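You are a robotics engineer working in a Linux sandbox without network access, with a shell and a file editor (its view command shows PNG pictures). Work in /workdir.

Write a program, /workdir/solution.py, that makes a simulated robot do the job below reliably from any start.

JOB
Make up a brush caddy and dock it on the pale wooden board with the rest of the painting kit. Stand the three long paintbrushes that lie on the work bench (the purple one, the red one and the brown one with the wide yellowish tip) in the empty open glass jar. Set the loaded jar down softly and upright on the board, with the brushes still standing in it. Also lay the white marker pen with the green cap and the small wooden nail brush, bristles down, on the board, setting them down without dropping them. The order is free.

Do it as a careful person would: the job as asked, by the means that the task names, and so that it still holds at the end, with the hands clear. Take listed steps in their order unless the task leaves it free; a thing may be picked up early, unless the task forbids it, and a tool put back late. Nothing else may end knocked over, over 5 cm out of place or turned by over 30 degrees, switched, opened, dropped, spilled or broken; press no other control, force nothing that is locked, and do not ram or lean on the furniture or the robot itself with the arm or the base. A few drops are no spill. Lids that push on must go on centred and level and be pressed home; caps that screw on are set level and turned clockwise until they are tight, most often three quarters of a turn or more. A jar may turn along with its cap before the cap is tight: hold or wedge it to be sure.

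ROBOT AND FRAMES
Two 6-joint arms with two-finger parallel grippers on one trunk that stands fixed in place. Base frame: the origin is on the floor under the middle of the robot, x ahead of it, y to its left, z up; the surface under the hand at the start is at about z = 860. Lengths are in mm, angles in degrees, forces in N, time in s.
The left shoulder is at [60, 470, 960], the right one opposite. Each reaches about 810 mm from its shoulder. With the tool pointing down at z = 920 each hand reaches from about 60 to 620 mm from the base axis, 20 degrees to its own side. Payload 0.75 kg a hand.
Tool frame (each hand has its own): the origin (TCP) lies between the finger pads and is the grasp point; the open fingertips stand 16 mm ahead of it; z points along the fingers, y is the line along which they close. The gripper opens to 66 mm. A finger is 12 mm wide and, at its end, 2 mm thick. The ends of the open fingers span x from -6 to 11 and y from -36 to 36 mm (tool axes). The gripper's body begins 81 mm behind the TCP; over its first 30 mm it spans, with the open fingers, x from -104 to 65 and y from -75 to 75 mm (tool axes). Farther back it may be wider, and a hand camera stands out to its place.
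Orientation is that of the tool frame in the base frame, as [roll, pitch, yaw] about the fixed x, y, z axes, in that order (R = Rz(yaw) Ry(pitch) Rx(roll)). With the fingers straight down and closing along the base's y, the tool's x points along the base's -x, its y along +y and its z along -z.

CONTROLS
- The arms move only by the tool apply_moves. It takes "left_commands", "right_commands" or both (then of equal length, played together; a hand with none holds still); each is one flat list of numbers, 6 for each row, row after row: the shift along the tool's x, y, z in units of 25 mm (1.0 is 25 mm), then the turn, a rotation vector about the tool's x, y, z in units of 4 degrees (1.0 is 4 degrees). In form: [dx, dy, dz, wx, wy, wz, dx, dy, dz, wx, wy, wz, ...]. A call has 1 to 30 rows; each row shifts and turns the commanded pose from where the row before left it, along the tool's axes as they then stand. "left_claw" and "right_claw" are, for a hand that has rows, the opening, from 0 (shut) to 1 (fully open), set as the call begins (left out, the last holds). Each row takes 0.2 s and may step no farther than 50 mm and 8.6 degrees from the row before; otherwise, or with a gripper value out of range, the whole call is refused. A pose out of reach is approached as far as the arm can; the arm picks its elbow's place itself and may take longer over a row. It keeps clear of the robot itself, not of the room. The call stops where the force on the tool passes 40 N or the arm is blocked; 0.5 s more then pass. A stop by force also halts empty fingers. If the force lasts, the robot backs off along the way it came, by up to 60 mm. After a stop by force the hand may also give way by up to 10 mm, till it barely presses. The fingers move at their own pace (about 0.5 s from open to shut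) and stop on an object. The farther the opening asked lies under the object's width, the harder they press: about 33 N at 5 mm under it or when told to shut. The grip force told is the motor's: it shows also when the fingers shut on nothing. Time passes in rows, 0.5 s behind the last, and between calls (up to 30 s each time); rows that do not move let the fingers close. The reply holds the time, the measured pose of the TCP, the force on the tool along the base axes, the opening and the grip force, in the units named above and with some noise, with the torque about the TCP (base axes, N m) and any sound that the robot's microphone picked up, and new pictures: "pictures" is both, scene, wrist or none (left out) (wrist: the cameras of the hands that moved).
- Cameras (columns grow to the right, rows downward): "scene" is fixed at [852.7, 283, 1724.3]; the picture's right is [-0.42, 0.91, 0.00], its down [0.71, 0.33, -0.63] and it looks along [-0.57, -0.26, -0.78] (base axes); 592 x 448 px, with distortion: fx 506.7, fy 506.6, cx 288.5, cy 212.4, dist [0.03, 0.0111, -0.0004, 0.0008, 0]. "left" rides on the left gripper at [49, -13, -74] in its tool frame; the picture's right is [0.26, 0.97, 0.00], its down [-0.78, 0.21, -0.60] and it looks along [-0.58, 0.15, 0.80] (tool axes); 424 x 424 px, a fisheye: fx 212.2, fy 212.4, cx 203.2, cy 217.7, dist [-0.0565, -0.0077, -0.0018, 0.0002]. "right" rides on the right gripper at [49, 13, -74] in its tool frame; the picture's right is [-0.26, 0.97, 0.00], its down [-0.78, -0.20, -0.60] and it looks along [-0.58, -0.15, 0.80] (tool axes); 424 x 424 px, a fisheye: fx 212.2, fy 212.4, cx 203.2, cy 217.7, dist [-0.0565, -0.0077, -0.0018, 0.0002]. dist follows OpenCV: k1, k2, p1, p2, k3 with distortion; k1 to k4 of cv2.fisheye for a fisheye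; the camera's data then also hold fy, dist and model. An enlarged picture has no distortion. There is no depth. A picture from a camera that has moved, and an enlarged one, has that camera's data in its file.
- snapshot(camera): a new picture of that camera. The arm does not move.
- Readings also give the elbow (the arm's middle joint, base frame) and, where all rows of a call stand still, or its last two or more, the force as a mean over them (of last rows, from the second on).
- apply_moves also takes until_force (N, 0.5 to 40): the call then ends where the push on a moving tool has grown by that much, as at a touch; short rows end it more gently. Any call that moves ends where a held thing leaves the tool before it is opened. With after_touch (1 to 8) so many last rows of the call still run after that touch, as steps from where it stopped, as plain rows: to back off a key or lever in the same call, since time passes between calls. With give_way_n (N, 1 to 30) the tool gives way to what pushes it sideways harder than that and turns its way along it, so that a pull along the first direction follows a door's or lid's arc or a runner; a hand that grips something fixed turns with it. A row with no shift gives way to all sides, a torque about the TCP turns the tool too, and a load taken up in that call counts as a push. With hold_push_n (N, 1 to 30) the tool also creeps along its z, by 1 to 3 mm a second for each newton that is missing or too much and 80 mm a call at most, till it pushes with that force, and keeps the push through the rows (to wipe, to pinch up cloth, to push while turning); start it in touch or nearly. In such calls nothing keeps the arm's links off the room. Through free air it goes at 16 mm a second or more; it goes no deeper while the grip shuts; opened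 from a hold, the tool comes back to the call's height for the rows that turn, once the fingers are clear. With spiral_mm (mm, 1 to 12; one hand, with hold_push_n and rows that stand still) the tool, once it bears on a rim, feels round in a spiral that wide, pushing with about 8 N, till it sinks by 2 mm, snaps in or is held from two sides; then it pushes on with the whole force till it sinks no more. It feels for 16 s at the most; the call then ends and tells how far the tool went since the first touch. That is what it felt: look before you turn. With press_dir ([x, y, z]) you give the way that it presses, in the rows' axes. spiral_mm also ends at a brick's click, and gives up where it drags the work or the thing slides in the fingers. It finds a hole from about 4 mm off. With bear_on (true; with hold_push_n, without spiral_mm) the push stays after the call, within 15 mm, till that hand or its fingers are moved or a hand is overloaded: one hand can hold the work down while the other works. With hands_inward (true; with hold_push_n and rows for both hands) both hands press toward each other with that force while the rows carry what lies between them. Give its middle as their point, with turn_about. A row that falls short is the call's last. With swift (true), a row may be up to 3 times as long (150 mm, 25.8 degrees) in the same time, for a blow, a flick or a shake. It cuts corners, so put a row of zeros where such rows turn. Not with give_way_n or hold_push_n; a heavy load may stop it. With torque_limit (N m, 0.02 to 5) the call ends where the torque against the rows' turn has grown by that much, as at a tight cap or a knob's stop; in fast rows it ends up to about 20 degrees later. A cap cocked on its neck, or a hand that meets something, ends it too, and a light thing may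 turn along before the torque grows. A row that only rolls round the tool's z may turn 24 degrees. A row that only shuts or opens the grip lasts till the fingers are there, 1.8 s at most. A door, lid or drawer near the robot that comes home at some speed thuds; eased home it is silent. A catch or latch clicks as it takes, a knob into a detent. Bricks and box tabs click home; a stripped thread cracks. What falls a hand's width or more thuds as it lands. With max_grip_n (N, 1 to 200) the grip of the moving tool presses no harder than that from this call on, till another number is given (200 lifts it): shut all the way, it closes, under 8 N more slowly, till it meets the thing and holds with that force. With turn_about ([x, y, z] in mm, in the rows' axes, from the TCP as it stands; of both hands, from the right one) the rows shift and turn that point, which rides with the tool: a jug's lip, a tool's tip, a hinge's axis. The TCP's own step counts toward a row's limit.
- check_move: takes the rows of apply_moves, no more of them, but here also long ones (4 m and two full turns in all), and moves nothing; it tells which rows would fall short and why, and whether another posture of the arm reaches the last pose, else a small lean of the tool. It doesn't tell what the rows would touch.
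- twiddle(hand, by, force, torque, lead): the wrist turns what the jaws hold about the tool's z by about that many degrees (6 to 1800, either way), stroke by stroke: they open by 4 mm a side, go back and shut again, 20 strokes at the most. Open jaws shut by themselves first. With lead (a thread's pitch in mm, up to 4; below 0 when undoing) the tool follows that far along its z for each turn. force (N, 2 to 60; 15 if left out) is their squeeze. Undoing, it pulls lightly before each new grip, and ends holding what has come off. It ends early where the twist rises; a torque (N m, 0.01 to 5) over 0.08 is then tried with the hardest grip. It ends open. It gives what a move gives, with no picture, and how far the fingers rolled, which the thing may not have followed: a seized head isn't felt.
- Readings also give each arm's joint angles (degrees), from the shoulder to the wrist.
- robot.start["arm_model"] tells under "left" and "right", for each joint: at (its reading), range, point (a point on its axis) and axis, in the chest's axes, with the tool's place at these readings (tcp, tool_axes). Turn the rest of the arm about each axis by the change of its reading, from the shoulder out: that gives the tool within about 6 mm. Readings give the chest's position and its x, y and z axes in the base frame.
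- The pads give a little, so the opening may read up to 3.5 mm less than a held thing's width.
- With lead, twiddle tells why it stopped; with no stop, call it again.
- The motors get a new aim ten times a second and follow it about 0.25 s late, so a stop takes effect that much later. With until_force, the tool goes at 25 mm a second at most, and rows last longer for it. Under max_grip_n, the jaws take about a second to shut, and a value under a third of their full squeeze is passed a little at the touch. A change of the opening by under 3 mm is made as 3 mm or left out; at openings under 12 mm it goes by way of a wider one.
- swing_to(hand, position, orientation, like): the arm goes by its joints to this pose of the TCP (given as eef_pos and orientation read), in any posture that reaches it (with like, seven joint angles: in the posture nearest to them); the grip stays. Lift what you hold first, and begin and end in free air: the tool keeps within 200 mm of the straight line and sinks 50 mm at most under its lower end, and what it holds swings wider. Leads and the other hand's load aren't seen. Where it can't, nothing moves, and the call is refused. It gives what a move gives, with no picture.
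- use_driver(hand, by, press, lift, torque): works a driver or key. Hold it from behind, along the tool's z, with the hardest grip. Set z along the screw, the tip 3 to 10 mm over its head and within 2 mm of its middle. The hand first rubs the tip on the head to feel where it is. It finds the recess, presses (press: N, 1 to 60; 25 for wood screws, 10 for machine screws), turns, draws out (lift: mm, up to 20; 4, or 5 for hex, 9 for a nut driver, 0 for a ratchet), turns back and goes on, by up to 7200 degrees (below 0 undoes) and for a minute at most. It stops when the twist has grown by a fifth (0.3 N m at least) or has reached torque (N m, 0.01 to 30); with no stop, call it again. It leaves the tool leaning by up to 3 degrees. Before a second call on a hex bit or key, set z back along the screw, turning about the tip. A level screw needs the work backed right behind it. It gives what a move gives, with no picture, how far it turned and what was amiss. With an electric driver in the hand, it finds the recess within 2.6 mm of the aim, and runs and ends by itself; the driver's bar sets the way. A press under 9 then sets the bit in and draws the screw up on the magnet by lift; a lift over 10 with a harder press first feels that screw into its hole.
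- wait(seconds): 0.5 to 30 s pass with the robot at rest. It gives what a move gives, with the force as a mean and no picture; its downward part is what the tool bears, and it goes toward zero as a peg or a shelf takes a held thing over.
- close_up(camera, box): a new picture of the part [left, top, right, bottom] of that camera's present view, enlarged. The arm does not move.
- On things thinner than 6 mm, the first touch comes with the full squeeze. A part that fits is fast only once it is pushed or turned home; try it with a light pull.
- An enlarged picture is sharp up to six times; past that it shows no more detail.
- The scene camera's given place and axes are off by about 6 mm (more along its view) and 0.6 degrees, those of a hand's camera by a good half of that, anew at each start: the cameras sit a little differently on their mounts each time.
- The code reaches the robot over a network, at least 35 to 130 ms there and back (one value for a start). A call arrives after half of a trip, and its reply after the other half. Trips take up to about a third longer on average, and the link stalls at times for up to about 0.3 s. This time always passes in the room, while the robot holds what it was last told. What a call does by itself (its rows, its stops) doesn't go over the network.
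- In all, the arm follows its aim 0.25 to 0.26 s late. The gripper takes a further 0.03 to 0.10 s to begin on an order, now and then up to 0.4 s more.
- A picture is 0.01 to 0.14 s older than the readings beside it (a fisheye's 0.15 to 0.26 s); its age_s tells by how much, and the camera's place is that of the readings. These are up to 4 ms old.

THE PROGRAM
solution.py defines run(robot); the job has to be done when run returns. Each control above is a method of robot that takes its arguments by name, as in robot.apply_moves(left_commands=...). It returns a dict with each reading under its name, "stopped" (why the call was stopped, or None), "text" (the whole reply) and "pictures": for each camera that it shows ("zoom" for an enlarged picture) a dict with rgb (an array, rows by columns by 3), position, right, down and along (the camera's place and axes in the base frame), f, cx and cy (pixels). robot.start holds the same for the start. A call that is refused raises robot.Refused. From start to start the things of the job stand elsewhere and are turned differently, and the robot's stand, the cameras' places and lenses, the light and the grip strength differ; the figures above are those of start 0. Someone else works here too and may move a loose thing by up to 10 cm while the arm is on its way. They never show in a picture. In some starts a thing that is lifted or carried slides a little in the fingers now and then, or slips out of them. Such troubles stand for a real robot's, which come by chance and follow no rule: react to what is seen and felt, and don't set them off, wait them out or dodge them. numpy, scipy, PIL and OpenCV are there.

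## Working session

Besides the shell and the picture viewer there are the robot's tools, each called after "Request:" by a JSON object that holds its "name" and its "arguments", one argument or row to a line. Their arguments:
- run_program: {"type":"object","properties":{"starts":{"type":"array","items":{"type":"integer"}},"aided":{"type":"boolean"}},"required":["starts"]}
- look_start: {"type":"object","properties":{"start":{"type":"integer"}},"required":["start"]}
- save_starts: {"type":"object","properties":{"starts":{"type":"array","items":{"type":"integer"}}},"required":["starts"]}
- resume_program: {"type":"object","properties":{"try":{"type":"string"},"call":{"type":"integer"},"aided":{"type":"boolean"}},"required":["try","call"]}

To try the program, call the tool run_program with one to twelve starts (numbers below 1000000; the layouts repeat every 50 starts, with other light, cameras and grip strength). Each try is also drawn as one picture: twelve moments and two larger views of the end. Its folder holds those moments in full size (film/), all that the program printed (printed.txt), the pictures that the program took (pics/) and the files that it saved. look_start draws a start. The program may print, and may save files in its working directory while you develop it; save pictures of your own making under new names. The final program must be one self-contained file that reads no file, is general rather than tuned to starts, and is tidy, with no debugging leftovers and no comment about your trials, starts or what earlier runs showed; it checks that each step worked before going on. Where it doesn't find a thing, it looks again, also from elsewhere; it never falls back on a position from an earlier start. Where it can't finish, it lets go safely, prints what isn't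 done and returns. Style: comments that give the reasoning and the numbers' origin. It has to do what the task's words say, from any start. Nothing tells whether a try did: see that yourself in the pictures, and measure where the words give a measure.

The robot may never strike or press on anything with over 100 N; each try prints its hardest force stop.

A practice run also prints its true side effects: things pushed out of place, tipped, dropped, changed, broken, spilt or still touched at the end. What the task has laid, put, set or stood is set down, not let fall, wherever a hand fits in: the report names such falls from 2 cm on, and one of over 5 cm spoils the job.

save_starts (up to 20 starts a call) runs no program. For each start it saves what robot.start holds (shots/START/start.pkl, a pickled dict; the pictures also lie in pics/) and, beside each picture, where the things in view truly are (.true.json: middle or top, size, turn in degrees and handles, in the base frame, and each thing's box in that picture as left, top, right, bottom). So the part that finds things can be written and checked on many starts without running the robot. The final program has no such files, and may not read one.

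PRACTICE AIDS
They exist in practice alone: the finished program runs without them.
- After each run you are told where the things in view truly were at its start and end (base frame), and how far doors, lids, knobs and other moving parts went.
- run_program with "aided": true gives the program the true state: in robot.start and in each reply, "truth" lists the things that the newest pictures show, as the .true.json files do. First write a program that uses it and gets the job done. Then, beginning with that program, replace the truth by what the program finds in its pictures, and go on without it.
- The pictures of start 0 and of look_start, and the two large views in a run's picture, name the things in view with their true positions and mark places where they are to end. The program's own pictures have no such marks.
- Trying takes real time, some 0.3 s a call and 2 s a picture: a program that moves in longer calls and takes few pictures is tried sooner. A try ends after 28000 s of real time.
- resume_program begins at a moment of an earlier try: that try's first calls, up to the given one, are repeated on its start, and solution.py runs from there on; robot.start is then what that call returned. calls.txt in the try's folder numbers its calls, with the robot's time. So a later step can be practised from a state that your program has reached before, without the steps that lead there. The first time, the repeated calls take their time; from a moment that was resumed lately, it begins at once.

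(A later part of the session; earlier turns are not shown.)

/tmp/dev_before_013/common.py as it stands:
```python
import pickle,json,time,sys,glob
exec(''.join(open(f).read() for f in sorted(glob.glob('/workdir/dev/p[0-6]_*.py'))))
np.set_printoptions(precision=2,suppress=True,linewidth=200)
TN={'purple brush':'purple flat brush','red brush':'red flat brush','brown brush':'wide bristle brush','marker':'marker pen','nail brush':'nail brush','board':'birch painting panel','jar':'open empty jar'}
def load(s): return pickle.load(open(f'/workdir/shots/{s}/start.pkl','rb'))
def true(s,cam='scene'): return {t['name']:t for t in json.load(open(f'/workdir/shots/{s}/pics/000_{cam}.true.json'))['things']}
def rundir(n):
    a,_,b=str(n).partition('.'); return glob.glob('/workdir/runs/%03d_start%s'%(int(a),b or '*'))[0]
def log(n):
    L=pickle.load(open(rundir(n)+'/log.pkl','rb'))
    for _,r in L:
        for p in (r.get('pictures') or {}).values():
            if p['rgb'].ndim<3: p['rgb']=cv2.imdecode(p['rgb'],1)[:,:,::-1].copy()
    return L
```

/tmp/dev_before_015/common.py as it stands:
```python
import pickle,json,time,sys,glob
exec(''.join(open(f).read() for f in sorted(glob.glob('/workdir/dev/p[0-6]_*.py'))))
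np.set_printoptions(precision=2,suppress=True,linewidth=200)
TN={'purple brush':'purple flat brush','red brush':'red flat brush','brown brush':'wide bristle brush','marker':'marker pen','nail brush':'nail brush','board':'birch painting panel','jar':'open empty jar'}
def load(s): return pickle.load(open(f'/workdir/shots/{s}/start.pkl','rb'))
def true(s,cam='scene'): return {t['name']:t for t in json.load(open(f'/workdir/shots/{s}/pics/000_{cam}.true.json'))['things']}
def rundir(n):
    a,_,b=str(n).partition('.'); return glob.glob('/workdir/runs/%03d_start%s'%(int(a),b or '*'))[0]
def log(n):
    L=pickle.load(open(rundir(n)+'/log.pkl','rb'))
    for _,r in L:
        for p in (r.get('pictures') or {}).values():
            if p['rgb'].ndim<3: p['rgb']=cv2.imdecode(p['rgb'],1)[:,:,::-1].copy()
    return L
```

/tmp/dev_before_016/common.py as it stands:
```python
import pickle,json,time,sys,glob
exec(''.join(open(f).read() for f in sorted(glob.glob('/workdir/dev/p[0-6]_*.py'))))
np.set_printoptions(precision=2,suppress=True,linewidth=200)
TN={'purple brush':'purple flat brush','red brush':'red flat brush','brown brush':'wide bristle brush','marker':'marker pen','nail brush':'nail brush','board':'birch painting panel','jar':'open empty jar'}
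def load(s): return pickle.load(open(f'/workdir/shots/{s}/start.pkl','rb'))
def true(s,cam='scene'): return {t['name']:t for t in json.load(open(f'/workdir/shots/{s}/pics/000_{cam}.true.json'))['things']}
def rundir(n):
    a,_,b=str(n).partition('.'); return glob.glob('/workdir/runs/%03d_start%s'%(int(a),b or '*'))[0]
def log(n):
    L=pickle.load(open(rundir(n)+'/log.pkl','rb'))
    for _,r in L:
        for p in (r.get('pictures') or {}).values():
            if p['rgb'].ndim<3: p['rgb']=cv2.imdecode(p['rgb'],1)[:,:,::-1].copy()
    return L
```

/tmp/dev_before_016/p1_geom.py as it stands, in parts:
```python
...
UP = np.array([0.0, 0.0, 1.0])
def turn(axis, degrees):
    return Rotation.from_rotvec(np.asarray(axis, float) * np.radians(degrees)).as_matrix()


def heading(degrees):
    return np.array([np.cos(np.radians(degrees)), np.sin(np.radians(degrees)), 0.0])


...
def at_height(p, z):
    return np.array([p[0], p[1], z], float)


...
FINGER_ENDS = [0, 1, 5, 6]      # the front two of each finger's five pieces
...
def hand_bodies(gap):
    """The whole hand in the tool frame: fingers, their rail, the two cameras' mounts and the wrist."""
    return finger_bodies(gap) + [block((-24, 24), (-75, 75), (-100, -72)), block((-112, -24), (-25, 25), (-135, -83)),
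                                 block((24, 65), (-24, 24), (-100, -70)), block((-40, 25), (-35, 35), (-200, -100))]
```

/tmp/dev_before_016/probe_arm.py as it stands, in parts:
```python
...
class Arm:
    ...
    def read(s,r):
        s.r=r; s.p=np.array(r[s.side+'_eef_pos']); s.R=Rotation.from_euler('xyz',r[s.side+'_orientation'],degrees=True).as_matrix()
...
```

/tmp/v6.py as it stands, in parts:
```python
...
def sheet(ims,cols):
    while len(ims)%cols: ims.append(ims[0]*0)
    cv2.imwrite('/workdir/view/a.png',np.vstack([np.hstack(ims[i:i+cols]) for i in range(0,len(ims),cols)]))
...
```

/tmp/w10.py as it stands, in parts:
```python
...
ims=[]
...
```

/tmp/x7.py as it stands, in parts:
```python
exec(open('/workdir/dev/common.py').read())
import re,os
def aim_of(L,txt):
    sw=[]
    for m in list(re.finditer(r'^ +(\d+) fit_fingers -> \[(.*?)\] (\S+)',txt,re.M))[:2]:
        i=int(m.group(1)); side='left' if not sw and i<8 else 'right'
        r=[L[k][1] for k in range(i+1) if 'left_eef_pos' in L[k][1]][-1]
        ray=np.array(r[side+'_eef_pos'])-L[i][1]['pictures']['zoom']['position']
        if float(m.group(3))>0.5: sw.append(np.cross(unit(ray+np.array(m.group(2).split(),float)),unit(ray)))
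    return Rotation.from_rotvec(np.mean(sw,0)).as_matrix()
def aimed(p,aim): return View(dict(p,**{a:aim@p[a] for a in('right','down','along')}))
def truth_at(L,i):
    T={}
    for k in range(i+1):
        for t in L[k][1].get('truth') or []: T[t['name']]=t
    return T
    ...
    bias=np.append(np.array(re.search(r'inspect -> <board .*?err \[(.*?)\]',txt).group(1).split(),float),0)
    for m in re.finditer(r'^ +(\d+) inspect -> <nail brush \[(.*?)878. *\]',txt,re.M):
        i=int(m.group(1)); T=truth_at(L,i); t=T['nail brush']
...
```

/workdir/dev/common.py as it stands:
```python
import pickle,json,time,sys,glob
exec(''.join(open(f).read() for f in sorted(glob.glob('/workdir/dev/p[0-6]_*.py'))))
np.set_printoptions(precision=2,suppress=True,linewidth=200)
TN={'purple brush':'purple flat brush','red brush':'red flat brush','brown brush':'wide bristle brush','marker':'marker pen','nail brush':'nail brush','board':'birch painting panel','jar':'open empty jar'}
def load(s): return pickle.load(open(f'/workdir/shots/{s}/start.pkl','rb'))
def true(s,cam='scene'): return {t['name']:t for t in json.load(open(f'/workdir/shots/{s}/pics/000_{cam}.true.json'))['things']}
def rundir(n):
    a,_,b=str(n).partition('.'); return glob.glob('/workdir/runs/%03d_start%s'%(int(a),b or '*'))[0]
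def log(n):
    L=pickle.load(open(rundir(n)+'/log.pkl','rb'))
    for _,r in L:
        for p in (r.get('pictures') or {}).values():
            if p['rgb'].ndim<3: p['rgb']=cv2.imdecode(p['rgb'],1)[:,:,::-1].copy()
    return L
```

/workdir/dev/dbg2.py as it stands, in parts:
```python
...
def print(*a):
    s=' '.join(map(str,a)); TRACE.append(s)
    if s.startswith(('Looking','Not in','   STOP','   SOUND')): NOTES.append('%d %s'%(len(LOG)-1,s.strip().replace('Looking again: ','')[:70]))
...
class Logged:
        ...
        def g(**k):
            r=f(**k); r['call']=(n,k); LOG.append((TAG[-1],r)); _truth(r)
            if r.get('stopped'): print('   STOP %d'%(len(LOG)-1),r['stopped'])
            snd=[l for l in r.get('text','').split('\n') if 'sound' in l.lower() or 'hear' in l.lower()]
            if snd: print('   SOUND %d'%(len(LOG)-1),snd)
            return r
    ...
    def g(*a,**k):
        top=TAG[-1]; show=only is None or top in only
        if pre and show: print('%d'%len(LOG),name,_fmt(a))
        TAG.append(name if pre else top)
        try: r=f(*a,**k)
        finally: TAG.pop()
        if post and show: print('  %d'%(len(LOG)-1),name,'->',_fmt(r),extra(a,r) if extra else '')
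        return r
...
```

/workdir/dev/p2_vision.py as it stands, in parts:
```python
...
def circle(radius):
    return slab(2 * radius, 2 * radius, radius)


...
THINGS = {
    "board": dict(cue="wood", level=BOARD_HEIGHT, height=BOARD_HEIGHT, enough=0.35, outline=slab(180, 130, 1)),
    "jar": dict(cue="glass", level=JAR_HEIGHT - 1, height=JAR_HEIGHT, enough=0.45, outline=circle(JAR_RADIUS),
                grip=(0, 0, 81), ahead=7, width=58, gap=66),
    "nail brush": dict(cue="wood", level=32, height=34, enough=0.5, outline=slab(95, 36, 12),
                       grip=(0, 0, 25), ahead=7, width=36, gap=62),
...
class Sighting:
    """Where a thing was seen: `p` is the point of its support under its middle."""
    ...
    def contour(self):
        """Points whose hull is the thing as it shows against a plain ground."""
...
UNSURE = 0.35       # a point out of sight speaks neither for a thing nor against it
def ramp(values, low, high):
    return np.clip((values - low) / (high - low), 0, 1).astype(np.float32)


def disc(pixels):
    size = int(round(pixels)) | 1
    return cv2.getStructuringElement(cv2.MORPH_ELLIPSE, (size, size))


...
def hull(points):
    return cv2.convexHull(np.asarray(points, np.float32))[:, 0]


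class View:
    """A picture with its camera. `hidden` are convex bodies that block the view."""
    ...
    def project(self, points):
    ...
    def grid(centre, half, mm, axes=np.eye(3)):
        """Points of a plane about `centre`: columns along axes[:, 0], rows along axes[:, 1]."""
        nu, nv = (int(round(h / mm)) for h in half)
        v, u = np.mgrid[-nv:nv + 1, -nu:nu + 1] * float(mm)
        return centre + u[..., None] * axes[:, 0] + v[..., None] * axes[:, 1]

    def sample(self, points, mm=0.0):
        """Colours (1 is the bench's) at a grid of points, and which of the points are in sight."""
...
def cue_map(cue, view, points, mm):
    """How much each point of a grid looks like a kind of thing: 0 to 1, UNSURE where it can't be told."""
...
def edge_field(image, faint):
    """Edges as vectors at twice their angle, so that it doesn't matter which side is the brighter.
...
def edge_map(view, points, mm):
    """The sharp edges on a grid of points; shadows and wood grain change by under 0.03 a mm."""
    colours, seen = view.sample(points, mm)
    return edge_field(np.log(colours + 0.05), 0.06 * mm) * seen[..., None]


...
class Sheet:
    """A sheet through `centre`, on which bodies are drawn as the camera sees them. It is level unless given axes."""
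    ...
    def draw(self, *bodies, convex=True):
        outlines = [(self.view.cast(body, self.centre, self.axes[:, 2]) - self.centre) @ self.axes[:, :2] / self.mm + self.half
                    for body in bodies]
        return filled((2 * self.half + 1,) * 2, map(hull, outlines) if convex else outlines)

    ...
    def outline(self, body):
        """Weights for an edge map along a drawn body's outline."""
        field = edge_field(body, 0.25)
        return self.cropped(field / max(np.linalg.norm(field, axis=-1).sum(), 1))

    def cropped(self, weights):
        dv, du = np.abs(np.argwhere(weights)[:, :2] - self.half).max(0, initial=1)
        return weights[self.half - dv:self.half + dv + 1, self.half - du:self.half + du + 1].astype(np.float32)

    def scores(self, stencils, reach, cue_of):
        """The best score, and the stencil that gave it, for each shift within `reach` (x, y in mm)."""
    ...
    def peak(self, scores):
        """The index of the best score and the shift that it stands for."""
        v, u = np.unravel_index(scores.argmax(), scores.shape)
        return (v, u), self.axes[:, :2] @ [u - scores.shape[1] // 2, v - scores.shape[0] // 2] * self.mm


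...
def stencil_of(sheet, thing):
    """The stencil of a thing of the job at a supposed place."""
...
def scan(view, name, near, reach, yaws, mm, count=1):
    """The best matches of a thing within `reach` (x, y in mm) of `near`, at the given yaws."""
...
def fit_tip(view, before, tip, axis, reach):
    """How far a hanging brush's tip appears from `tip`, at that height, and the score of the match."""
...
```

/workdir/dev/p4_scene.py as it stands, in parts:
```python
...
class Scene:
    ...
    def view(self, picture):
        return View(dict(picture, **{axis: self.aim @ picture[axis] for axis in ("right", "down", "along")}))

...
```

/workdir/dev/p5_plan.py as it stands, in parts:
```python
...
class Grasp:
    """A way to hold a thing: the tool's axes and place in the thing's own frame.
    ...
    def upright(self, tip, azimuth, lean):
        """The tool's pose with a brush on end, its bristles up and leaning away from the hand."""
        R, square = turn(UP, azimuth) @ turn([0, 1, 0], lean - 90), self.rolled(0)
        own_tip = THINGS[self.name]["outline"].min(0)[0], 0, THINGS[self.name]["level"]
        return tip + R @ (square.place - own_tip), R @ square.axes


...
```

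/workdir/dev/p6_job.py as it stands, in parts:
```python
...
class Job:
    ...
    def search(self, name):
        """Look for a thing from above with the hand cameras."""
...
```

View /workdir/view/a.png

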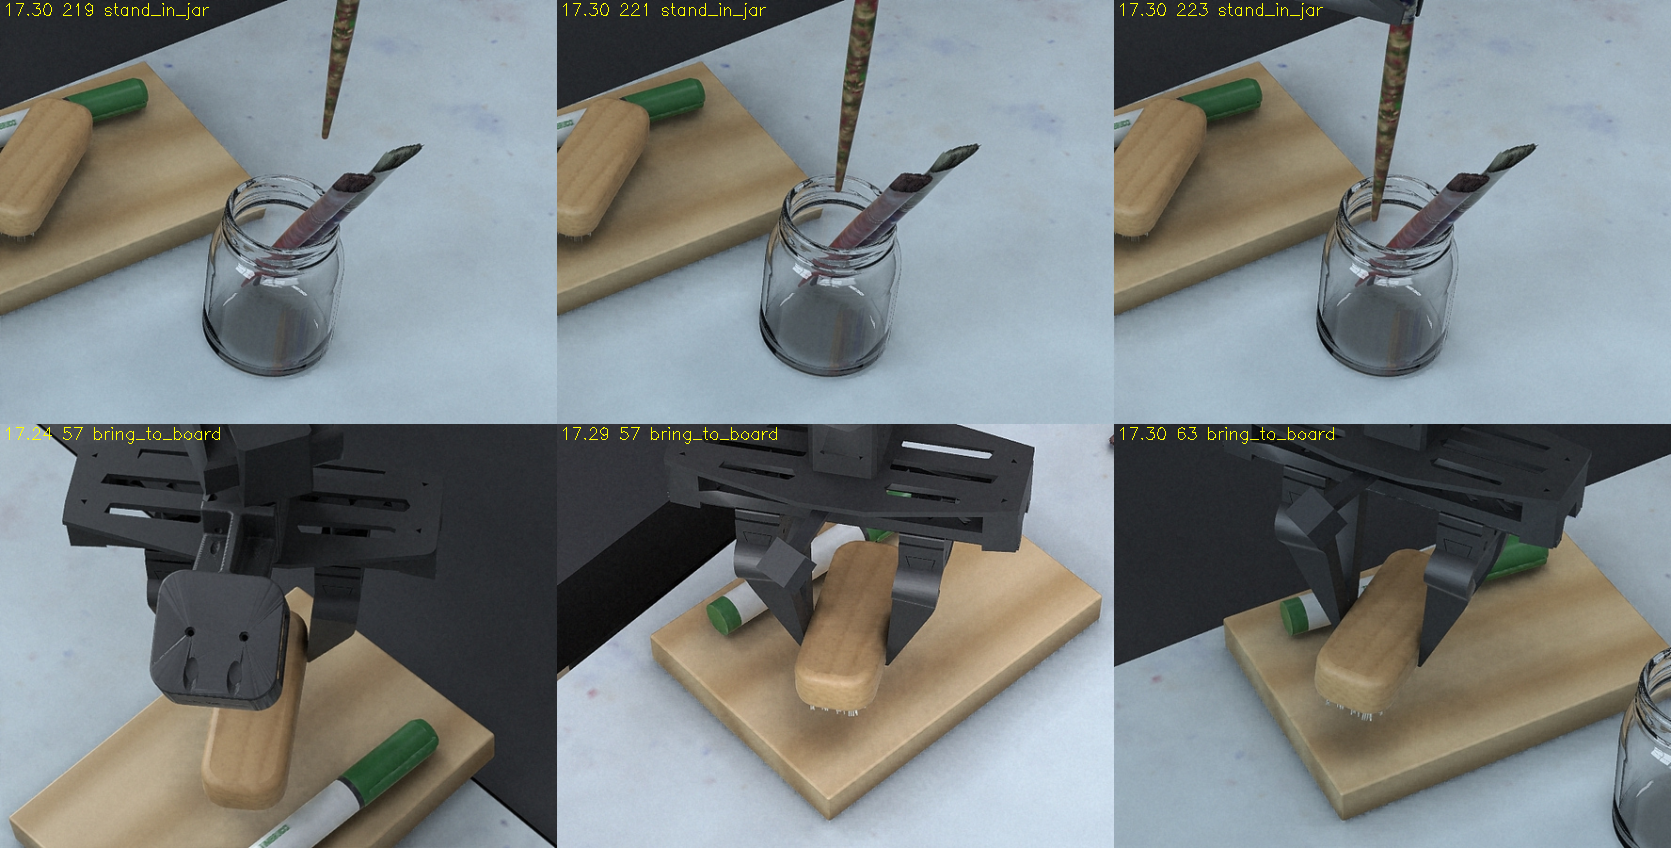

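```bash
cd /workdir && cat > /tmp/y1.py <<'E'
exec(open('/tmp/x7.py').read().split("if __name__")[0])
T1=[];T2=[]
def pose(L,i,side):
    r=[L[k][1] for k in range(i+1) if side+'_eef_pos' in L[k][1]][-1]
    return np.array(r[side+'_eef_pos']),Rotation.from_euler('xyz',r[side+'_orientation'],degrees=True).as_matrix(),r[side+'_finger_gap']
def small(c): return dict(c,rgb=np.asarray(c['rgb'],np.uint8))
for d in sorted(sum((glob.glob('/workdir/runs/%s_start*'%a) for a in sys.argv[1:]),[])):
    run='%d.%s'%(int(d[14:17]),d.split('start')[1]); txt=open(d+'/trace.txt').read(); L=log(run); aim=aim_of(L,txt)
    bias=np.append(np.array(re.search(r'inspect -> <board .*?err \[(.*?)\]',txt).group(1).split(),float),0)
    n=0
    for line in txt.split('\n'):
        m=re.match(r'\d+ (?:stand_in_jar|bring_to_board) +<(\w+) ([a-z ]+) az(\S+) t(\S+) r(\S+)>',line)
        if m: g=Grasp(m.group(1),m.group(2),*map(int,m.groups()[2:]))
        m=re.match(r' +(\d+) standing -> \S+ (\S+)',line)
        if m: az=int(m.group(2)); b=int(m.group(1))+1
        m=re.match(r' +(\d+) gauge -> (\S+)',line)
        if m: err=UP*float(m.group(2)); k=0
        m=re.match(r' +(\d+) fit_tip -> \[(.*?)\] (\S+)',line)
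        if m:
            i=int(m.group(1)); p,R,_=pose(L,i,g.side); p0,R0=g.upright(np.zeros(3),az,5); believed=p+R@R0.T@(-p0)+err
            shift=np.array(m.group(2).split(),float); n+=1
            if n<14: T1.append((run,i,k,g.name,small(aimed(L[i][1]['pictures']['zoom'],aim).camera),small(aimed(L[b][1]['pictures']['zoom'],aim).camera),believed,turn(heading(az+90),5)@UP,shift,float(m.group(3))))
            if float(m.group(3))>0.6 or k: err=err+shift; k+=1
        m=re.match(r' +(\d+) fit_load -> <[a-z ]+ \[(.*?)\] y(\S+)',line)
        if m: fit=np.array(m.group(2).split(),float); i=int(m.group(1)); yaw=float(m.group(3))
        m=re.match(r' +(\d+) (load_error|load_offset) -> \[(.*?)\]',line)
        if m and g.name!='jar':
            believed=fit+np.array(m.group(3).split(),float)*(1 if m.group(2)=='load_offset' else -1)
            k0=max(k for k in range(i) if L[k][0]=='survey' and 'scene' in L[k][1].get('pictures',{}))
            t=truth_at(L,i)[TN[g.name]]
            T2.append((run,i,g.name,small(aimed(L[i][1]['pictures']['zoom'],aim).camera),small(aimed(L[k0][1]['pictures']['scene'],aim).camera),believed,yaw,pose(L,i,g.side),np.array(t['centre'])+bias,fit))
pickle.dump(T1,open('/tmp/tips.pkl','wb')); pickle.dump(T2,open('/tmp/loads.pkl','wb')); print(len(T1),len(T2))
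E
python3 /tmp/y1.py 015 016 017; cat > /tmp/y2.py <<'E'
exec(open('/workdir/dev/common.py').read())
T=pickle.load(open('/tmp/loads.pkl','rb'))
def darkness(view,points):
    c=cv2.GaussianBlur(view.sample(points)[0],(0,0),0.8)
    return ramp(c.max(-1),0.65,0.5)*ramp(np.ptp(c,axis=-1),0.16,0.1)
def fit2(view,before,thing,p,R,gap,wf,wc,we,old_w=1,reach=24):
    kind=THINGS[thing.name]; sheet=Sheet(view,thing.p+UP*kind['level'],260,1.0)
    body=sheet.draw(thing.contour())
    hand=[sheet.draw(p+b@R.T) for b in hand_bodies(gap)]
    nearer=(view.position-p)@R[:,1]>0
    front=np.max(hand[5:10] if nearer else hand[:5],axis=0); back=np.max(hand[:5] if nearer else hand[5:10],axis=0)
    cover=front|np.max(hand[10:],axis=0)
    ends=np.max([hand[k] for k in FINGER_ENDS],axis=0)&~(body&~front)
    rim=cv2.dilate(ends,disc(15))&~(cover|back&~body)
    f=edge_field(body,0.25)*(1-cv2.dilate(cover,disc(5)))[...,None]; f/=max(np.linalg.norm(f,axis=-1).sum(),1)
    if thing.name=='marker':
        w=stencil_of(sheet,thing); w=np.pad(w,[((a-b)//2,)*2 for a,b in zip(body.shape,w.shape)])
    else: w=body*0.0
    st=sheet.cropped(np.dstack([wf*(ends/max(ends.sum(),1)-rim/max(rim.sum(),1)),wc*w,we*f]))
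    def cues(points):
        d=darkness(view,points); old=cv2.dilate(np.linalg.norm(edge_map(before,points,1),axis=-1),disc(3))
        return np.dstack([d,cue_map('green',view,points,1),edge_map(view,points,1)*(1-old_w*old)[...,None]]).astype(np.float32)
    sc,_=sheet.scores([st],reach,cues); at,shift=sheet.peak(sc)
    return thing.p+shift,sc[at]
V=[(r,i,n,View(c),View(b),bel,yaw,ps,t,f) for r,i,n,c,b,bel,yaw,ps,t,f in T]
def rep(label,F):
    for name in('marker','nail brush'):
        E=np.array([(np.linalg.norm((f[0]-v[8])[:2]),f[1]) for f,v in zip(F,V) if v[2]==name]); print('%-22s'%label,name[:4],E[:,0].round().astype(int),'mean %.1f'%E[:,0].mean(),'smin %.2f'%E[:,1].min())
rep('raw',[(v[5],1) for v in V]); rep('run',[(v[9],1) for v in V])
for a in((1,0,0),(0,1,1,1),(1,1,0.7,1),(1,1,1.5,1),(1,1,1.5,0),(0.5,1,1.5,0)):
    rep(str(a),[fit2(v[3],v[4],Sighting(v[2],v[5],v[6]),*v[7],*a) for v in V])
E
python3 /tmp/y2.py
```

```text
160 33
raw                    mark [12 14 12  8 15 11  3 26 20 12  4  3  8  8 14  5] mean 10.9 smin 1.00
raw                    nail [13 10  8 15  8  6 16  7  8 41  4  7 18  5  7  3  2] mean 10.5 smin 1.00
run                    mark [2 4 4 4 1 1 3 2 4 1 5 6 4 1 5 3] mean 3.1 smin 1.00
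run                    nail [ 2  3  1  2  3  3  4  1  3 14  4  2  5  2 16 28  5] mean 5.7 smin 1.00
(1, 0, 0)              mark [10 11  3 14  7  2 15 16 15  6  3  6  1 25  7  8] mean 9.4 smin 0.49
(1, 0, 0)              nail [ 3 11  3  4  9  2 10  7  7 28  3  4  8  3  7  5  2] mean 6.9 smin 0.66
(0, 1, 1, 1)           mark [2 3 3 4 1 1 3 2 7 1 4 6 3 2 6 3] mean 3.3 smin 0.59
(0, 1, 1, 1)           nail [ 2  2  1  3 13  3  4  1  6 49  7  3  5  1  7  2  4] mean 6.6 smin 0.22
(1, 1, 0.7, 1)         mark [ 3  6  4  3  0  1  8  2 15  3  4  6  1  2  6  4] mean 4.3 smin 0.89
(1, 1, 0.7, 1)         nail [ 3 11  1  3 11  0 10  6  8 25  3  2  4  3  7  3  4] mean 6.2 smin 0.74
(1, 1, 1.5, 1)         mark [ 3  4  2  3  1  1  8  2 15  3  4  5  1  3  6  4] mean 4.2 smin 1.08
(1, 1, 1.5, 1)         nail [ 1  2  1  3 11  2 11  2  6 29  3  2  5  2  7  2  4] mean 5.5 smin 0.91
(1, 1, 1.5, 0)         mark [ 3  3  2  3  1  1  8  2 15  3  4  6  1  3  6  4] mean 4.2 smin 1.15
(1, 1, 1.5, 0)         nail [ 1  2  1  4 12  2 10  2  6 29  6  3  5  2  7  2  4] mean 5.7 smin 1.02
(0.5, 1, 1.5, 0)       mark [2 3 3 4 1 1 5 2 5 1 4 6 1 2 6 4] mean 3.2 smin 0.97
(0.5, 1, 1.5, 0)       nail [ 2  2  1  4 12  2  5  2  6 49  6  3  5  2 14  2  4] mean 7.1 smin 0.73
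```

```bash
cd /workdir && sed -n '/^4[0-9] survey/,/^58 set_down/p' runs/017_start24/trace.txt | cut -c1-150; python3 - <<'E'
exec(open('/workdir/dev/common.py').read())
L=log('17.24')
for i in range(43,55):
    r=L[i][1]; t={t['name']:t for t in r.get('truth') or []}.get('nail brush')
    print(i,L[i][0],r['call'][0],r.get('t'),r.get('right_eef_pos'),t and t['centre'])
E
```

```text
42 survey 
  43 inspect -> <board [268.5 -81.  860. ] y1 s0.81 err [3.5 6. ] -1> 
  44 inspect -> <marker [268.7 -39.  878. ] y178 s0.78 err [2.7 5. ] 0> 
  44 in_the_way -> None 
45 pick   <right nail brush az0 t0 r0>
   ~45 nail brush by [ 24. -62.   0.] to [270.0, -307.0, 877.0] yaw -90.0 -90.0 tilt 0
  45 scan -> <nail brush [ 264.5 -263.   860. ] y90 s0.49 err [-5.5 44. ] 0> 
   ~46 nail brush by [  7. -19.   0.] to [277.0, -326.0, 877.0] yaw -90.0 -90.0 tilt 0
  48 scan -> <nail brush [ 273.5 -288.   860. ] y90 s0.48 err [-3.5 38. ] 0> 
  52 lift -> None gap 35.0
53 bring_to_board   <right nail brush az0 t0 r0> 
  52 roomiest -> 16.08 <nail brush [ 227.9 -102.7  878. ] y-141 s0.00 err [-50.1 223.3] -51> 
  56 board_moved -> False 
  57 fit_load -> <nail brush [250.9 -90.8 902.2] y-141 s0.56 err [-7.1 -2.8] 0> 
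  57 load_error -> [24. 13.  0.] 
58 set_down   <right nail brush az0 t0 r0> <nail brush [ 227.9 -102.7  878. ] y-141 s0.00 err [-30.1 -14.7] 0> [-24. -13.  -1.]
43 survey close_up None None [246.0, -245.0, 877.0]
44 survey close_up None None [246.0, -245.0, 877.0]
45 pick apply_moves 64.8 [251.1, -240.0, 951.7] [270.0, -307.0, 877.0]
46 pick apply_moves 66.4 [262.5, -265.0, 912.0] [277.0, -326.0, 877.0]
47 pick apply_moves 67.4 [267.0, -260.9, 915.3] [277.0, -326.0, 877.0]
48 pick apply_moves 68.4 [263.9, -262.5, 916.2] [277.0, -326.0, 877.0]
49 pick apply_moves 69.8 [273.7, -286.4, 903.1] [277.0, -326.0, 877.0]
50 pick apply_moves 71.0 [273.6, -288.5, 891.4] [277.0, -326.0, 877.0]
51 pick apply_moves 72.5 [273.5, -288.7, 891.0] [277.0, -326.0, 877.0]
52 pick apply_moves 73.9 [274.5, -288.4, 924.3] [278.0, -326.0, 910.0]
53 bring_to_board apply_moves 75.8 [212.6, -340.4, 963.6] [216.0, -379.0, 949.0]
54 bring_to_board apply_moves 80.3 [194.2, -175.1, 961.3] [225.0, -161.0, 944.0]
```

```bash
cd /workdir && cat > /tmp/y3.py <<'E'
exec(open('/tmp/y2.py').read().split("rep('raw'")[0])
N=[v for v in V if v[2]=='nail brush']; ims=[]
for k in (1,4,6,8,10,14,15,12):
    v=N[k]; im=v[3].rgb[:,:,::-1].astype(np.uint8).copy()
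    for p,c in ((at_height(v[8],v[5][2]),(0,255,0)),(fit2(v[3],v[4],Sighting(v[2],v[5],v[6]),*v[7],0,1,1,1)[0],(0,0,255)),(fit2(v[3],v[4],Sighting(v[2],v[5],v[6]),*v[7],1,0,0,1)[0],(255,200,0))):
        cv2.polylines(im,[hull(v[3].project(Sighting(v[2],p,v[6]).contour())).astype(np.int32)],True,c,1)
    h,w=im.shape[:2]; c=v[3].project(v[5]+UP*30).astype(int); im=np.pad(im,((200,200),(200,200),(0,0)))[c[1]+30:c[1]+370,c[0]+10:c[0]+390].copy()
    cv2.putText(im,'%s dz %.0f'%(v[0],v[8][2]-17-v[5][2]),(3,15),0,0.5,(0,255,255),1); ims.append(im)
cv2.imwrite('/workdir/view/a.png',np.vstack([np.hstack(ims[i:i+4]) for i in range(0,len(ims),4)]))
E
python3 /tmp/y3.py
```

```text
(no output)
```

View /workdir/view/a.png

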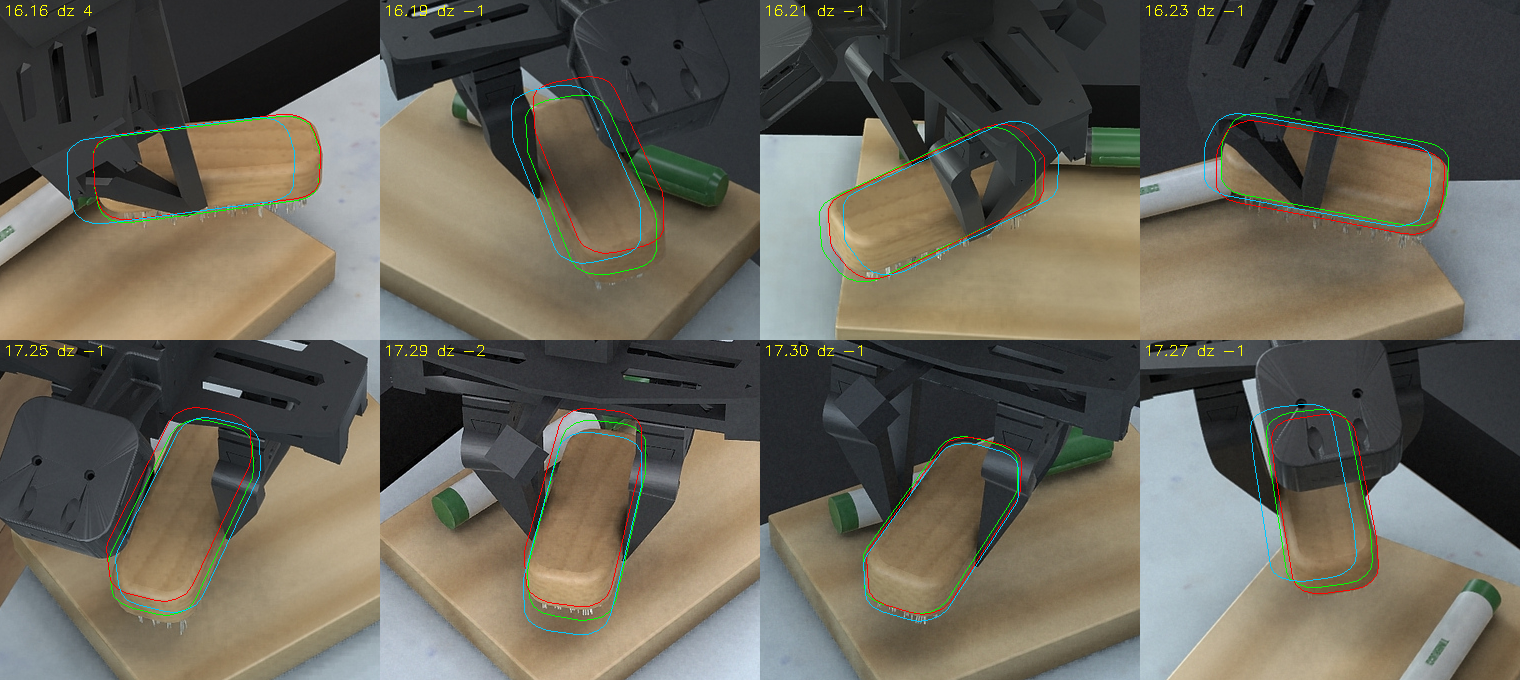

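```bash
cd /workdir && cat > /tmp/y4.py <<'E'
exec(open('/tmp/y2.py').read().split("rep('raw'")[0])
def rep(label,F,V):
    E=np.array([(np.linalg.norm((f[0]-v[8])[:2]),f[1]) for f,v in zip(F,V)]); print('%-26s'%label,E[:,0].round().astype(int),'mean %.1f'%E[:,0].mean(),'smin %.2f'%E[:,1].min())
def fit3(view,before,thing,faint,handmask,oldw,mm=1.0,swings=(-4,0,4),blur=0):
    kind=THINGS[thing.name]; sheet=Sheet(view,thing.p+UP*kind['level'],120,mm)
    st=[sheet.outline(sheet.draw(Sighting(thing.name,thing.p,thing.yaw+s).contour())) for s in swings]
    def cues(points):
        c=view.sample(points,mm)[0]; e=edge_field(np.log(c+0.05),faint*mm)
        d=darkness(view,points)>0.5
        w=1-oldw*cv2.dilate(np.linalg.norm(edge_map(before,points,mm),axis=-1),disc(3/mm))
        if handmask==1: w=w*(1-cv2.erode(d.astype(np.uint8),disc(5/mm)))
        if handmask==2: w=w*(1-cv2.erode(d.astype(np.uint8),disc(5/mm)))*(1-cv2.dilate((d&(darkness(before,points)<0.5)).astype(np.uint8),disc(7/mm)))
        if handmask==3: w=w*cv2.dilate((cue_map('wood',view,points,mm)>0.3).astype(np.uint8),disc(5/mm))
        if handmask==4: w=w*cv2.dilate((cue_map('wood',view,points,mm)>0.3).astype(np.uint8),disc(5/mm))*(1-cv2.dilate((d&(darkness(before,points)<0.5)).astype(np.uint8),disc(7/mm)))
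        return (e*w[...,None]).astype(np.float32)
    sc,_=sheet.scores(st,24,cues); at,shift=sheet.peak(sc)
    return thing.p+shift,sc[at]
N=[v for v in V if v[2]=='nail brush' and v[0]!='17.24']
rep('raw',[(v[5],1) for v in N],N)
for faint in (0.06,0.03,0.015):
  for hm,ow in ((0,0),(1,1),(2,1),(3,0),(3,1),(4,1)):
    rep(str((faint,hm,ow)),[fit3(v[3],v[4],Sighting(v[2],v[5],v[6]),faint,hm,ow) for v in N],N)
M=[v for v in V if v[2]=='marker']
def f(v,y):
    s=scan(v[3],'marker',v[5],24,v[6]+np.array(y),1)[0]; return s.p,s.score
rep('marker scan',[f(v,[0]) for v in M],M); rep('marker scan3',[f(v,[-3,0,3]) for v in M],M)
E
python3 /tmp/y4.py
```

```text
raw                        [13 10  8 15  8  6 16  7  8  4  7 18  5  7  3  2] mean 8.6 smin 1.00
(0.06, 0, 0)               [ 2  4  1  2 29  2  6  2  3  5  3  5  2  6  4 26] mean 6.4 smin 0.15
(0.06, 1, 1)               [ 2  4  1  3 12  2  4  1  3  5  3  5  2  7  4  5] mean 3.9 smin 0.13
(0.06, 2, 1)               [ 2  4  1  3  2  3  4  1  3  4  2  5  2 17  2  5] mean 3.7 smin 0.10
(0.06, 3, 0)               [2 3 1 2 3 2 4 2 3 4 3 4 2 7 3 4] mean 3.1 smin 0.21
(0.06, 3, 1)               [2 3 1 3 3 2 4 1 3 4 3 5 2 7 4 5] mean 3.2 smin 0.14
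(0.06, 4, 1)               [ 2  4  1  3  2  3  4  1  3  4  2  5  2 17  2  5] mean 3.7 smin 0.10
(0.03, 0, 0)               [2 4 1 2 5 3 4 2 3 5 3 5 2 7 4 3] mean 3.4 smin 0.19
(0.03, 1, 1)               [2 4 1 3 3 3 4 1 3 5 3 5 2 7 4 5] mean 3.3 smin 0.19
(0.03, 2, 1)               [ 2  4  1  3  2  3  4  1  3 22  2  5  2 17  2  4] mean 4.7 smin 0.16
(0.03, 3, 0)               [2 4 1 2 3 3 4 2 3 5 3 4 2 7 4 5] mean 3.4 smin 0.25
(0.03, 3, 1)               [2 4 1 2 3 3 4 1 3 5 3 4 2 7 4 4] mean 3.2 smin 0.20
(0.03, 4, 1)               [ 2  4  1  3  2  3  4  1  3 22  2  5  2 17  2  4] mean 4.8 smin 0.16
(0.015, 0, 0)              [ 2  4  1  2  5  3 23  2  2  5  3  5  2  7  4  2] mean 4.5 smin 0.20
(0.015, 1, 1)              [2 4 1 2 3 3 4 1 3 5 3 5 2 7 4 4] mean 3.2 smin 0.23
(0.015, 2, 1)              [ 2  4  1  6  3  3  4  1  3 22  3  5  2 17  2  4] mean 5.0 smin 0.20
(0.015, 3, 0)              [2 4 1 2 3 3 4 2 3 5 3 4 2 7 4 5] mean 3.4 smin 0.27
(0.015, 3, 1)              [ 2  4  1  2  3  3  4  1  3  5  3  4  2 17  4  4] mean 3.8 smin 0.24
(0.015, 4, 1)              [ 2  4  1  6  3  3  5  1  3 22  2  5  2 17  2  4] mean 5.0 smin 0.21
marker scan                [ 3  6  8  4  1  1  3  4  7  1  4 10  4  2  5  3] mean 4.2 smin 0.33
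marker scan3               [3 5 8 5 1 1 3 3 4 1 4 9 4 1 4 3] mean 3.7 smin 0.35
```

```bash
cd /workdir && cat > /tmp/y5.py <<'E'
exec(open('/workdir/dev/common.py').read())
T=[t for t in pickle.load(open('/tmp/tips.pkl','rb')) if t[2]<2]
V=[(t,View(t[4]),View(t[5])) for t in T]
old=change_map
def mk(lo,hi,size,mode):
    def cm(view,before,points):
        (now, seen), (then, seen_then) = view.sample(points), before.sample(points)
        change = cv2.GaussianBlur(np.log((now + 0.05) / (then + 0.05)), (0, 0), 1)
        q=np.clip(128+100*change,0,255).astype(np.uint8)
        fine=(q.astype(np.float32)-cv2.medianBlur(q,size))/100
        like=ramp(np.abs(fine).max(-1),lo,hi)
        if mode: like=np.maximum(like,ramp(np.ptp(fine,axis=-1),lo/2,hi/2))
        like = np.where(then[..., 1] < 0.45, np.maximum(like, UNSURE), like)
        return np.where(seen&seen_then,like,UNSURE).astype(np.float32)
    return cm
for label,cm in [('old',old)]+[(str(a),mk(*a)) for a in((0.08,0.2,41,0),(0.08,0.2,41,1),(0.12,0.25,41,1),(0.05,0.15,41,0))]:
    change_map=cm; R=[]
    for t,v,b in V:
        s,sc=fit_tip(v,b,t[6],t[7],35); R.append((t[0],t[1],t[2],np.linalg.norm(s),np.linalg.norm(s-t[8]),sc))
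    k0=[r for r in R if r[2]==0]; k1=[r for r in R if r[2]==1]
    f=lambda rs,j,n,sg:' '.join('%s:%d %.0f/%.2f'%(r[0],r[1],r[3 if r[2] else 4],r[5]) for r in sorted(rs,key=lambda r:sg*r[j])[:n])
    print(label,'\n first differs',f(k0,4,3,-1),'\n first low',f(k0,5,3,1),'\n second big',f(k1,3,8,-1),'\n second low',f(k1,5,4,1))
E
python3 /tmp/y5.py
```

```text
old 
 first differs 16.18:146 2/1.00 16.16:147 2/1.00 15.15:219 2/0.74 
 first low 15.17:180 0/0.65 15.2:161 0/0.71 15.15:219 2/0.74 
 second big 15.15:82 36/0.90 15.15:221 31/0.88 16.23:144 25/0.94 17.26:151 17/0.98 17.30:221 7/0.98 15.15:187 5/0.96 17.25:115 5/0.97 15.2:163 5/0.78 
 second low 15.17:183 2/0.74 16.20:183 2/0.77 15.2:163 5/0.78 15.1:83 1/0.83
(0.08, 0.2, 41, 0) 
 first differs 17.26:147 17/0.86 15.15:219 16/0.74 15.6:105 3/0.95 
 first low 15.17:180 1/0.65 15.2:161 1/0.72 15.15:219 16/0.74 
 second big 15.15:221 32/0.87 16.23:144 22/0.95 17.26:151 18/0.99 17.30:221 7/0.97 15.2:163 5/0.77 15.1:111 4/0.98 15.15:187 4/0.96 17.30:196 4/0.97 
 second low 15.17:183 2/0.74 15.2:163 5/0.77 16.20:183 2/0.77 15.15:221 32/0.87
(0.08, 0.2, 41, 1) 
 first differs 15.15:219 20/0.74 17.26:147 17/0.86 16.20:179 6/0.75 
 first low 15.17:180 3/0.65 15.2:161 1/0.72 15.15:219 20/0.74 
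 second big 15.15:221 33/0.87 16.23:144 22/0.95 17.26:151 18/0.99 17.30:221 6/0.97 15.15:187 6/0.95 17.25:115 5/0.97 15.2:163 5/0.77 15.1:111 4/0.98 
 second low 15.17:183 2/0.75 16.20:183 1/0.77 15.2:163 5/0.77 15.15:221 33/0.87
(0.12, 0.25, 41, 1) 
 first differs 17.26:147 17/0.85 15.15:219 16/0.74 17.31:113 2/0.99 
 first low 15.17:180 1/0.65 15.2:161 1/0.72 15.15:219 16/0.74 
 second big 15.15:221 32/0.88 16.23:144 22/0.95 17.26:151 18/0.99 17.30:221 7/0.97 17.25:115 5/0.97 15.2:163 5/0.78 15.15:187 4/0.96 17.30:196 4/0.97 
 second low 15.17:183 2/0.75 16.20:183 2/0.77 15.2:163 5/0.78 15.15:221 32/0.88
(0.05, 0.15, 41, 0) 
 first differs 15.15:219 34/0.75 17.25:112 30/0.84 17.26:147 16/0.88 
 first low 15.17:180 4/0.65 15.2:161 1/0.72 16.20:179 1/0.75 
 second big 15.15:221 32/0.86 16.23:144 22/0.95 17.26:151 19/0.97 17.30:221 6/0.97 15.15:187 5/0.96 15.2:163 5/0.75 15.1:111 4/0.98 17.30:196 4/0.97 
 second low 15.17:183 2/0.74 15.2:163 5/0.75 16.20:183 1/0.77 15.1:83 1/0.78
```

```bash
cd /workdir && cat > /tmp/y6.py <<'E'
exec(open('/tmp/y5.py').read().split("for label")[0])
want=sys.argv[1:]; ims=[]; new=mk(0.08,0.2,41,0)
for t,v,b in V:
    if '%s:%d'%t[:2] not in want: continue
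    sheet=Sheet(v,t[6],130,0.7); pts=View.grid(t[6],(84,84),0.7)
    tiles=[np.clip(v.sample(pts)[0][...,::-1]*200,0,255).astype(np.uint8)]
    res=[]
    for cm in (old,new):
        change_map=cm; s,sc=fit_tip(v,b,t[6],t[7],35); res.append((s,sc))
        m=np.dstack([(cm(v,b,pts)*255).astype(np.uint8)]*3).copy(); cv2.circle(m,tuple((120+s[:2]/0.7).astype(int)),3,(0,0,255),1); tiles.append(m)
    im=tiles[0].copy(); cv2.circle(im,(120,120),3,(0,255,0),1); cv2.circle(im,tuple((120+t[8][:2]/0.7).astype(int)),3,(0,0,255),1); cv2.putText(im,'%s:%d'%t[:2],(3,15),0,0.5,(0,255,255),1); tiles[0]=im
    print(t[0],t[1],t[3],'run',t[8],t[9],res); ims.append(np.hstack(tiles))
while len(ims)%2: ims.append(ims[0]*0)
cv2.imwrite('/workdir/view/a.png',np.vstack([np.hstack(ims[i:i+2]) for i in range(0,len(ims),2)]))
E
python3 /tmp/y6.py 17.30:221 15.15:82 15.15:219 15.15:221 16.23:141 16.23:142 16.23:144 17.26:147 17.26:151 17.30:122 17.30:123 17.30:124; grep -E "fit_tip|aim_at" runs/016_start23/trace.txt runs/017_start26/trace.txt | cut -c6-90 | grep -E " 1[45][0-9] "
```

```text
15.15 82 brown brush run [-23.8  26.6   0. ] 0.9 [(array([-23.8,  26.6,   0. ]), np.float32(0.9047606)), (array([0.7, 0.7, 0. ]), np.float32(0.9596083))]
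15.15 219 brown brush run [-30.1  29.4   0. ] 0.73 [(array([-29.4,  28. ,   0. ]), np.float32(0.7357761)), (array([-16.1,  21.7,   0. ]), np.float32(0.7391113))]
15.15 221 brown brush run [ 22.4 -21.7   0. ] 0.88 [(array([ 22.4, -21.7,   0. ]), np.float32(0.88209903)), (array([ 22.4, -22.4,   0. ]), np.float32(0.870302))]
16.23 141 red brush run [ 6.3 16.8  0. ] 1.0 [(array([ 6.3, 16.8,  0. ]), np.float32(0.9958046)), (array([ 7. , 16.8,  0. ]), np.float32(0.99571896))]
16.23 144 red brush run [-25.2   0.    0. ] 0.94 [(array([-25.2,   0. ,   0. ]), np.float32(0.93860126)), (array([-22.4,   0. ,   0. ]), np.float32(0.945833))]
17.26 147 brown brush run [-11.2 -20.3   0. ] 0.8 [(array([-11.9, -21.7,   0. ]), np.float32(0.7917917)), (array([-4.9, -4.9,  0. ]), np.float32(0.8597759))]
17.26 151 brown brush run [ 5.6 15.4  0. ] 0.98 [(array([ 5.6, 16.1,  0. ]), np.float32(0.9782202)), (array([ 7.7, 16.1,  0. ]), np.float32(0.9864974))]
17.30 124 brown brush run [-19.6  26.6   0. ] 0.82 [(array([2.8, 1.4, 0. ]), np.float32(0.98871833)), (array([2.8, 1.4, 0. ]), np.float32(0.9910373))]
17.30 221 brown brush run [-11.2  18.2   0. ] 0.84 [(array([-2.1,  6.3,  0. ]), np.float32(0.97503394)), (array([-2.1,  6.3,  0. ]), np.float32(0.9742907))]
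016_start23/trace.txt:  141 fit_tip -> [ 6.3 16.8  0. ] 1.00 
016_start23/trace.txt:  144 fit_tip -> [-25.2   0.    0. ] 0.94 
016_start23/trace.txt:  148 fit_tip -> [ 2.8 -0.7  0. ] 0.75 
016_start23/trace.txt:  148 aim_at_jar ->  true tip rel rim [17.3  8.  10.4]
017_start26/trace.txt:  147 fit_tip -> [-11.2 -20.3   0. ] 0.80 
017_start26/trace.txt:  151 fit_tip -> [ 5.6 15.4  0. ] 0.98 
017_start26/trace.txt:  153 fit_tip -> [1.4 2.1 0. ] 0.88 
017_start26/trace.txt:  153 aim_at_jar ->  true tip rel rim [-2.2 -8.6 13.3]
```

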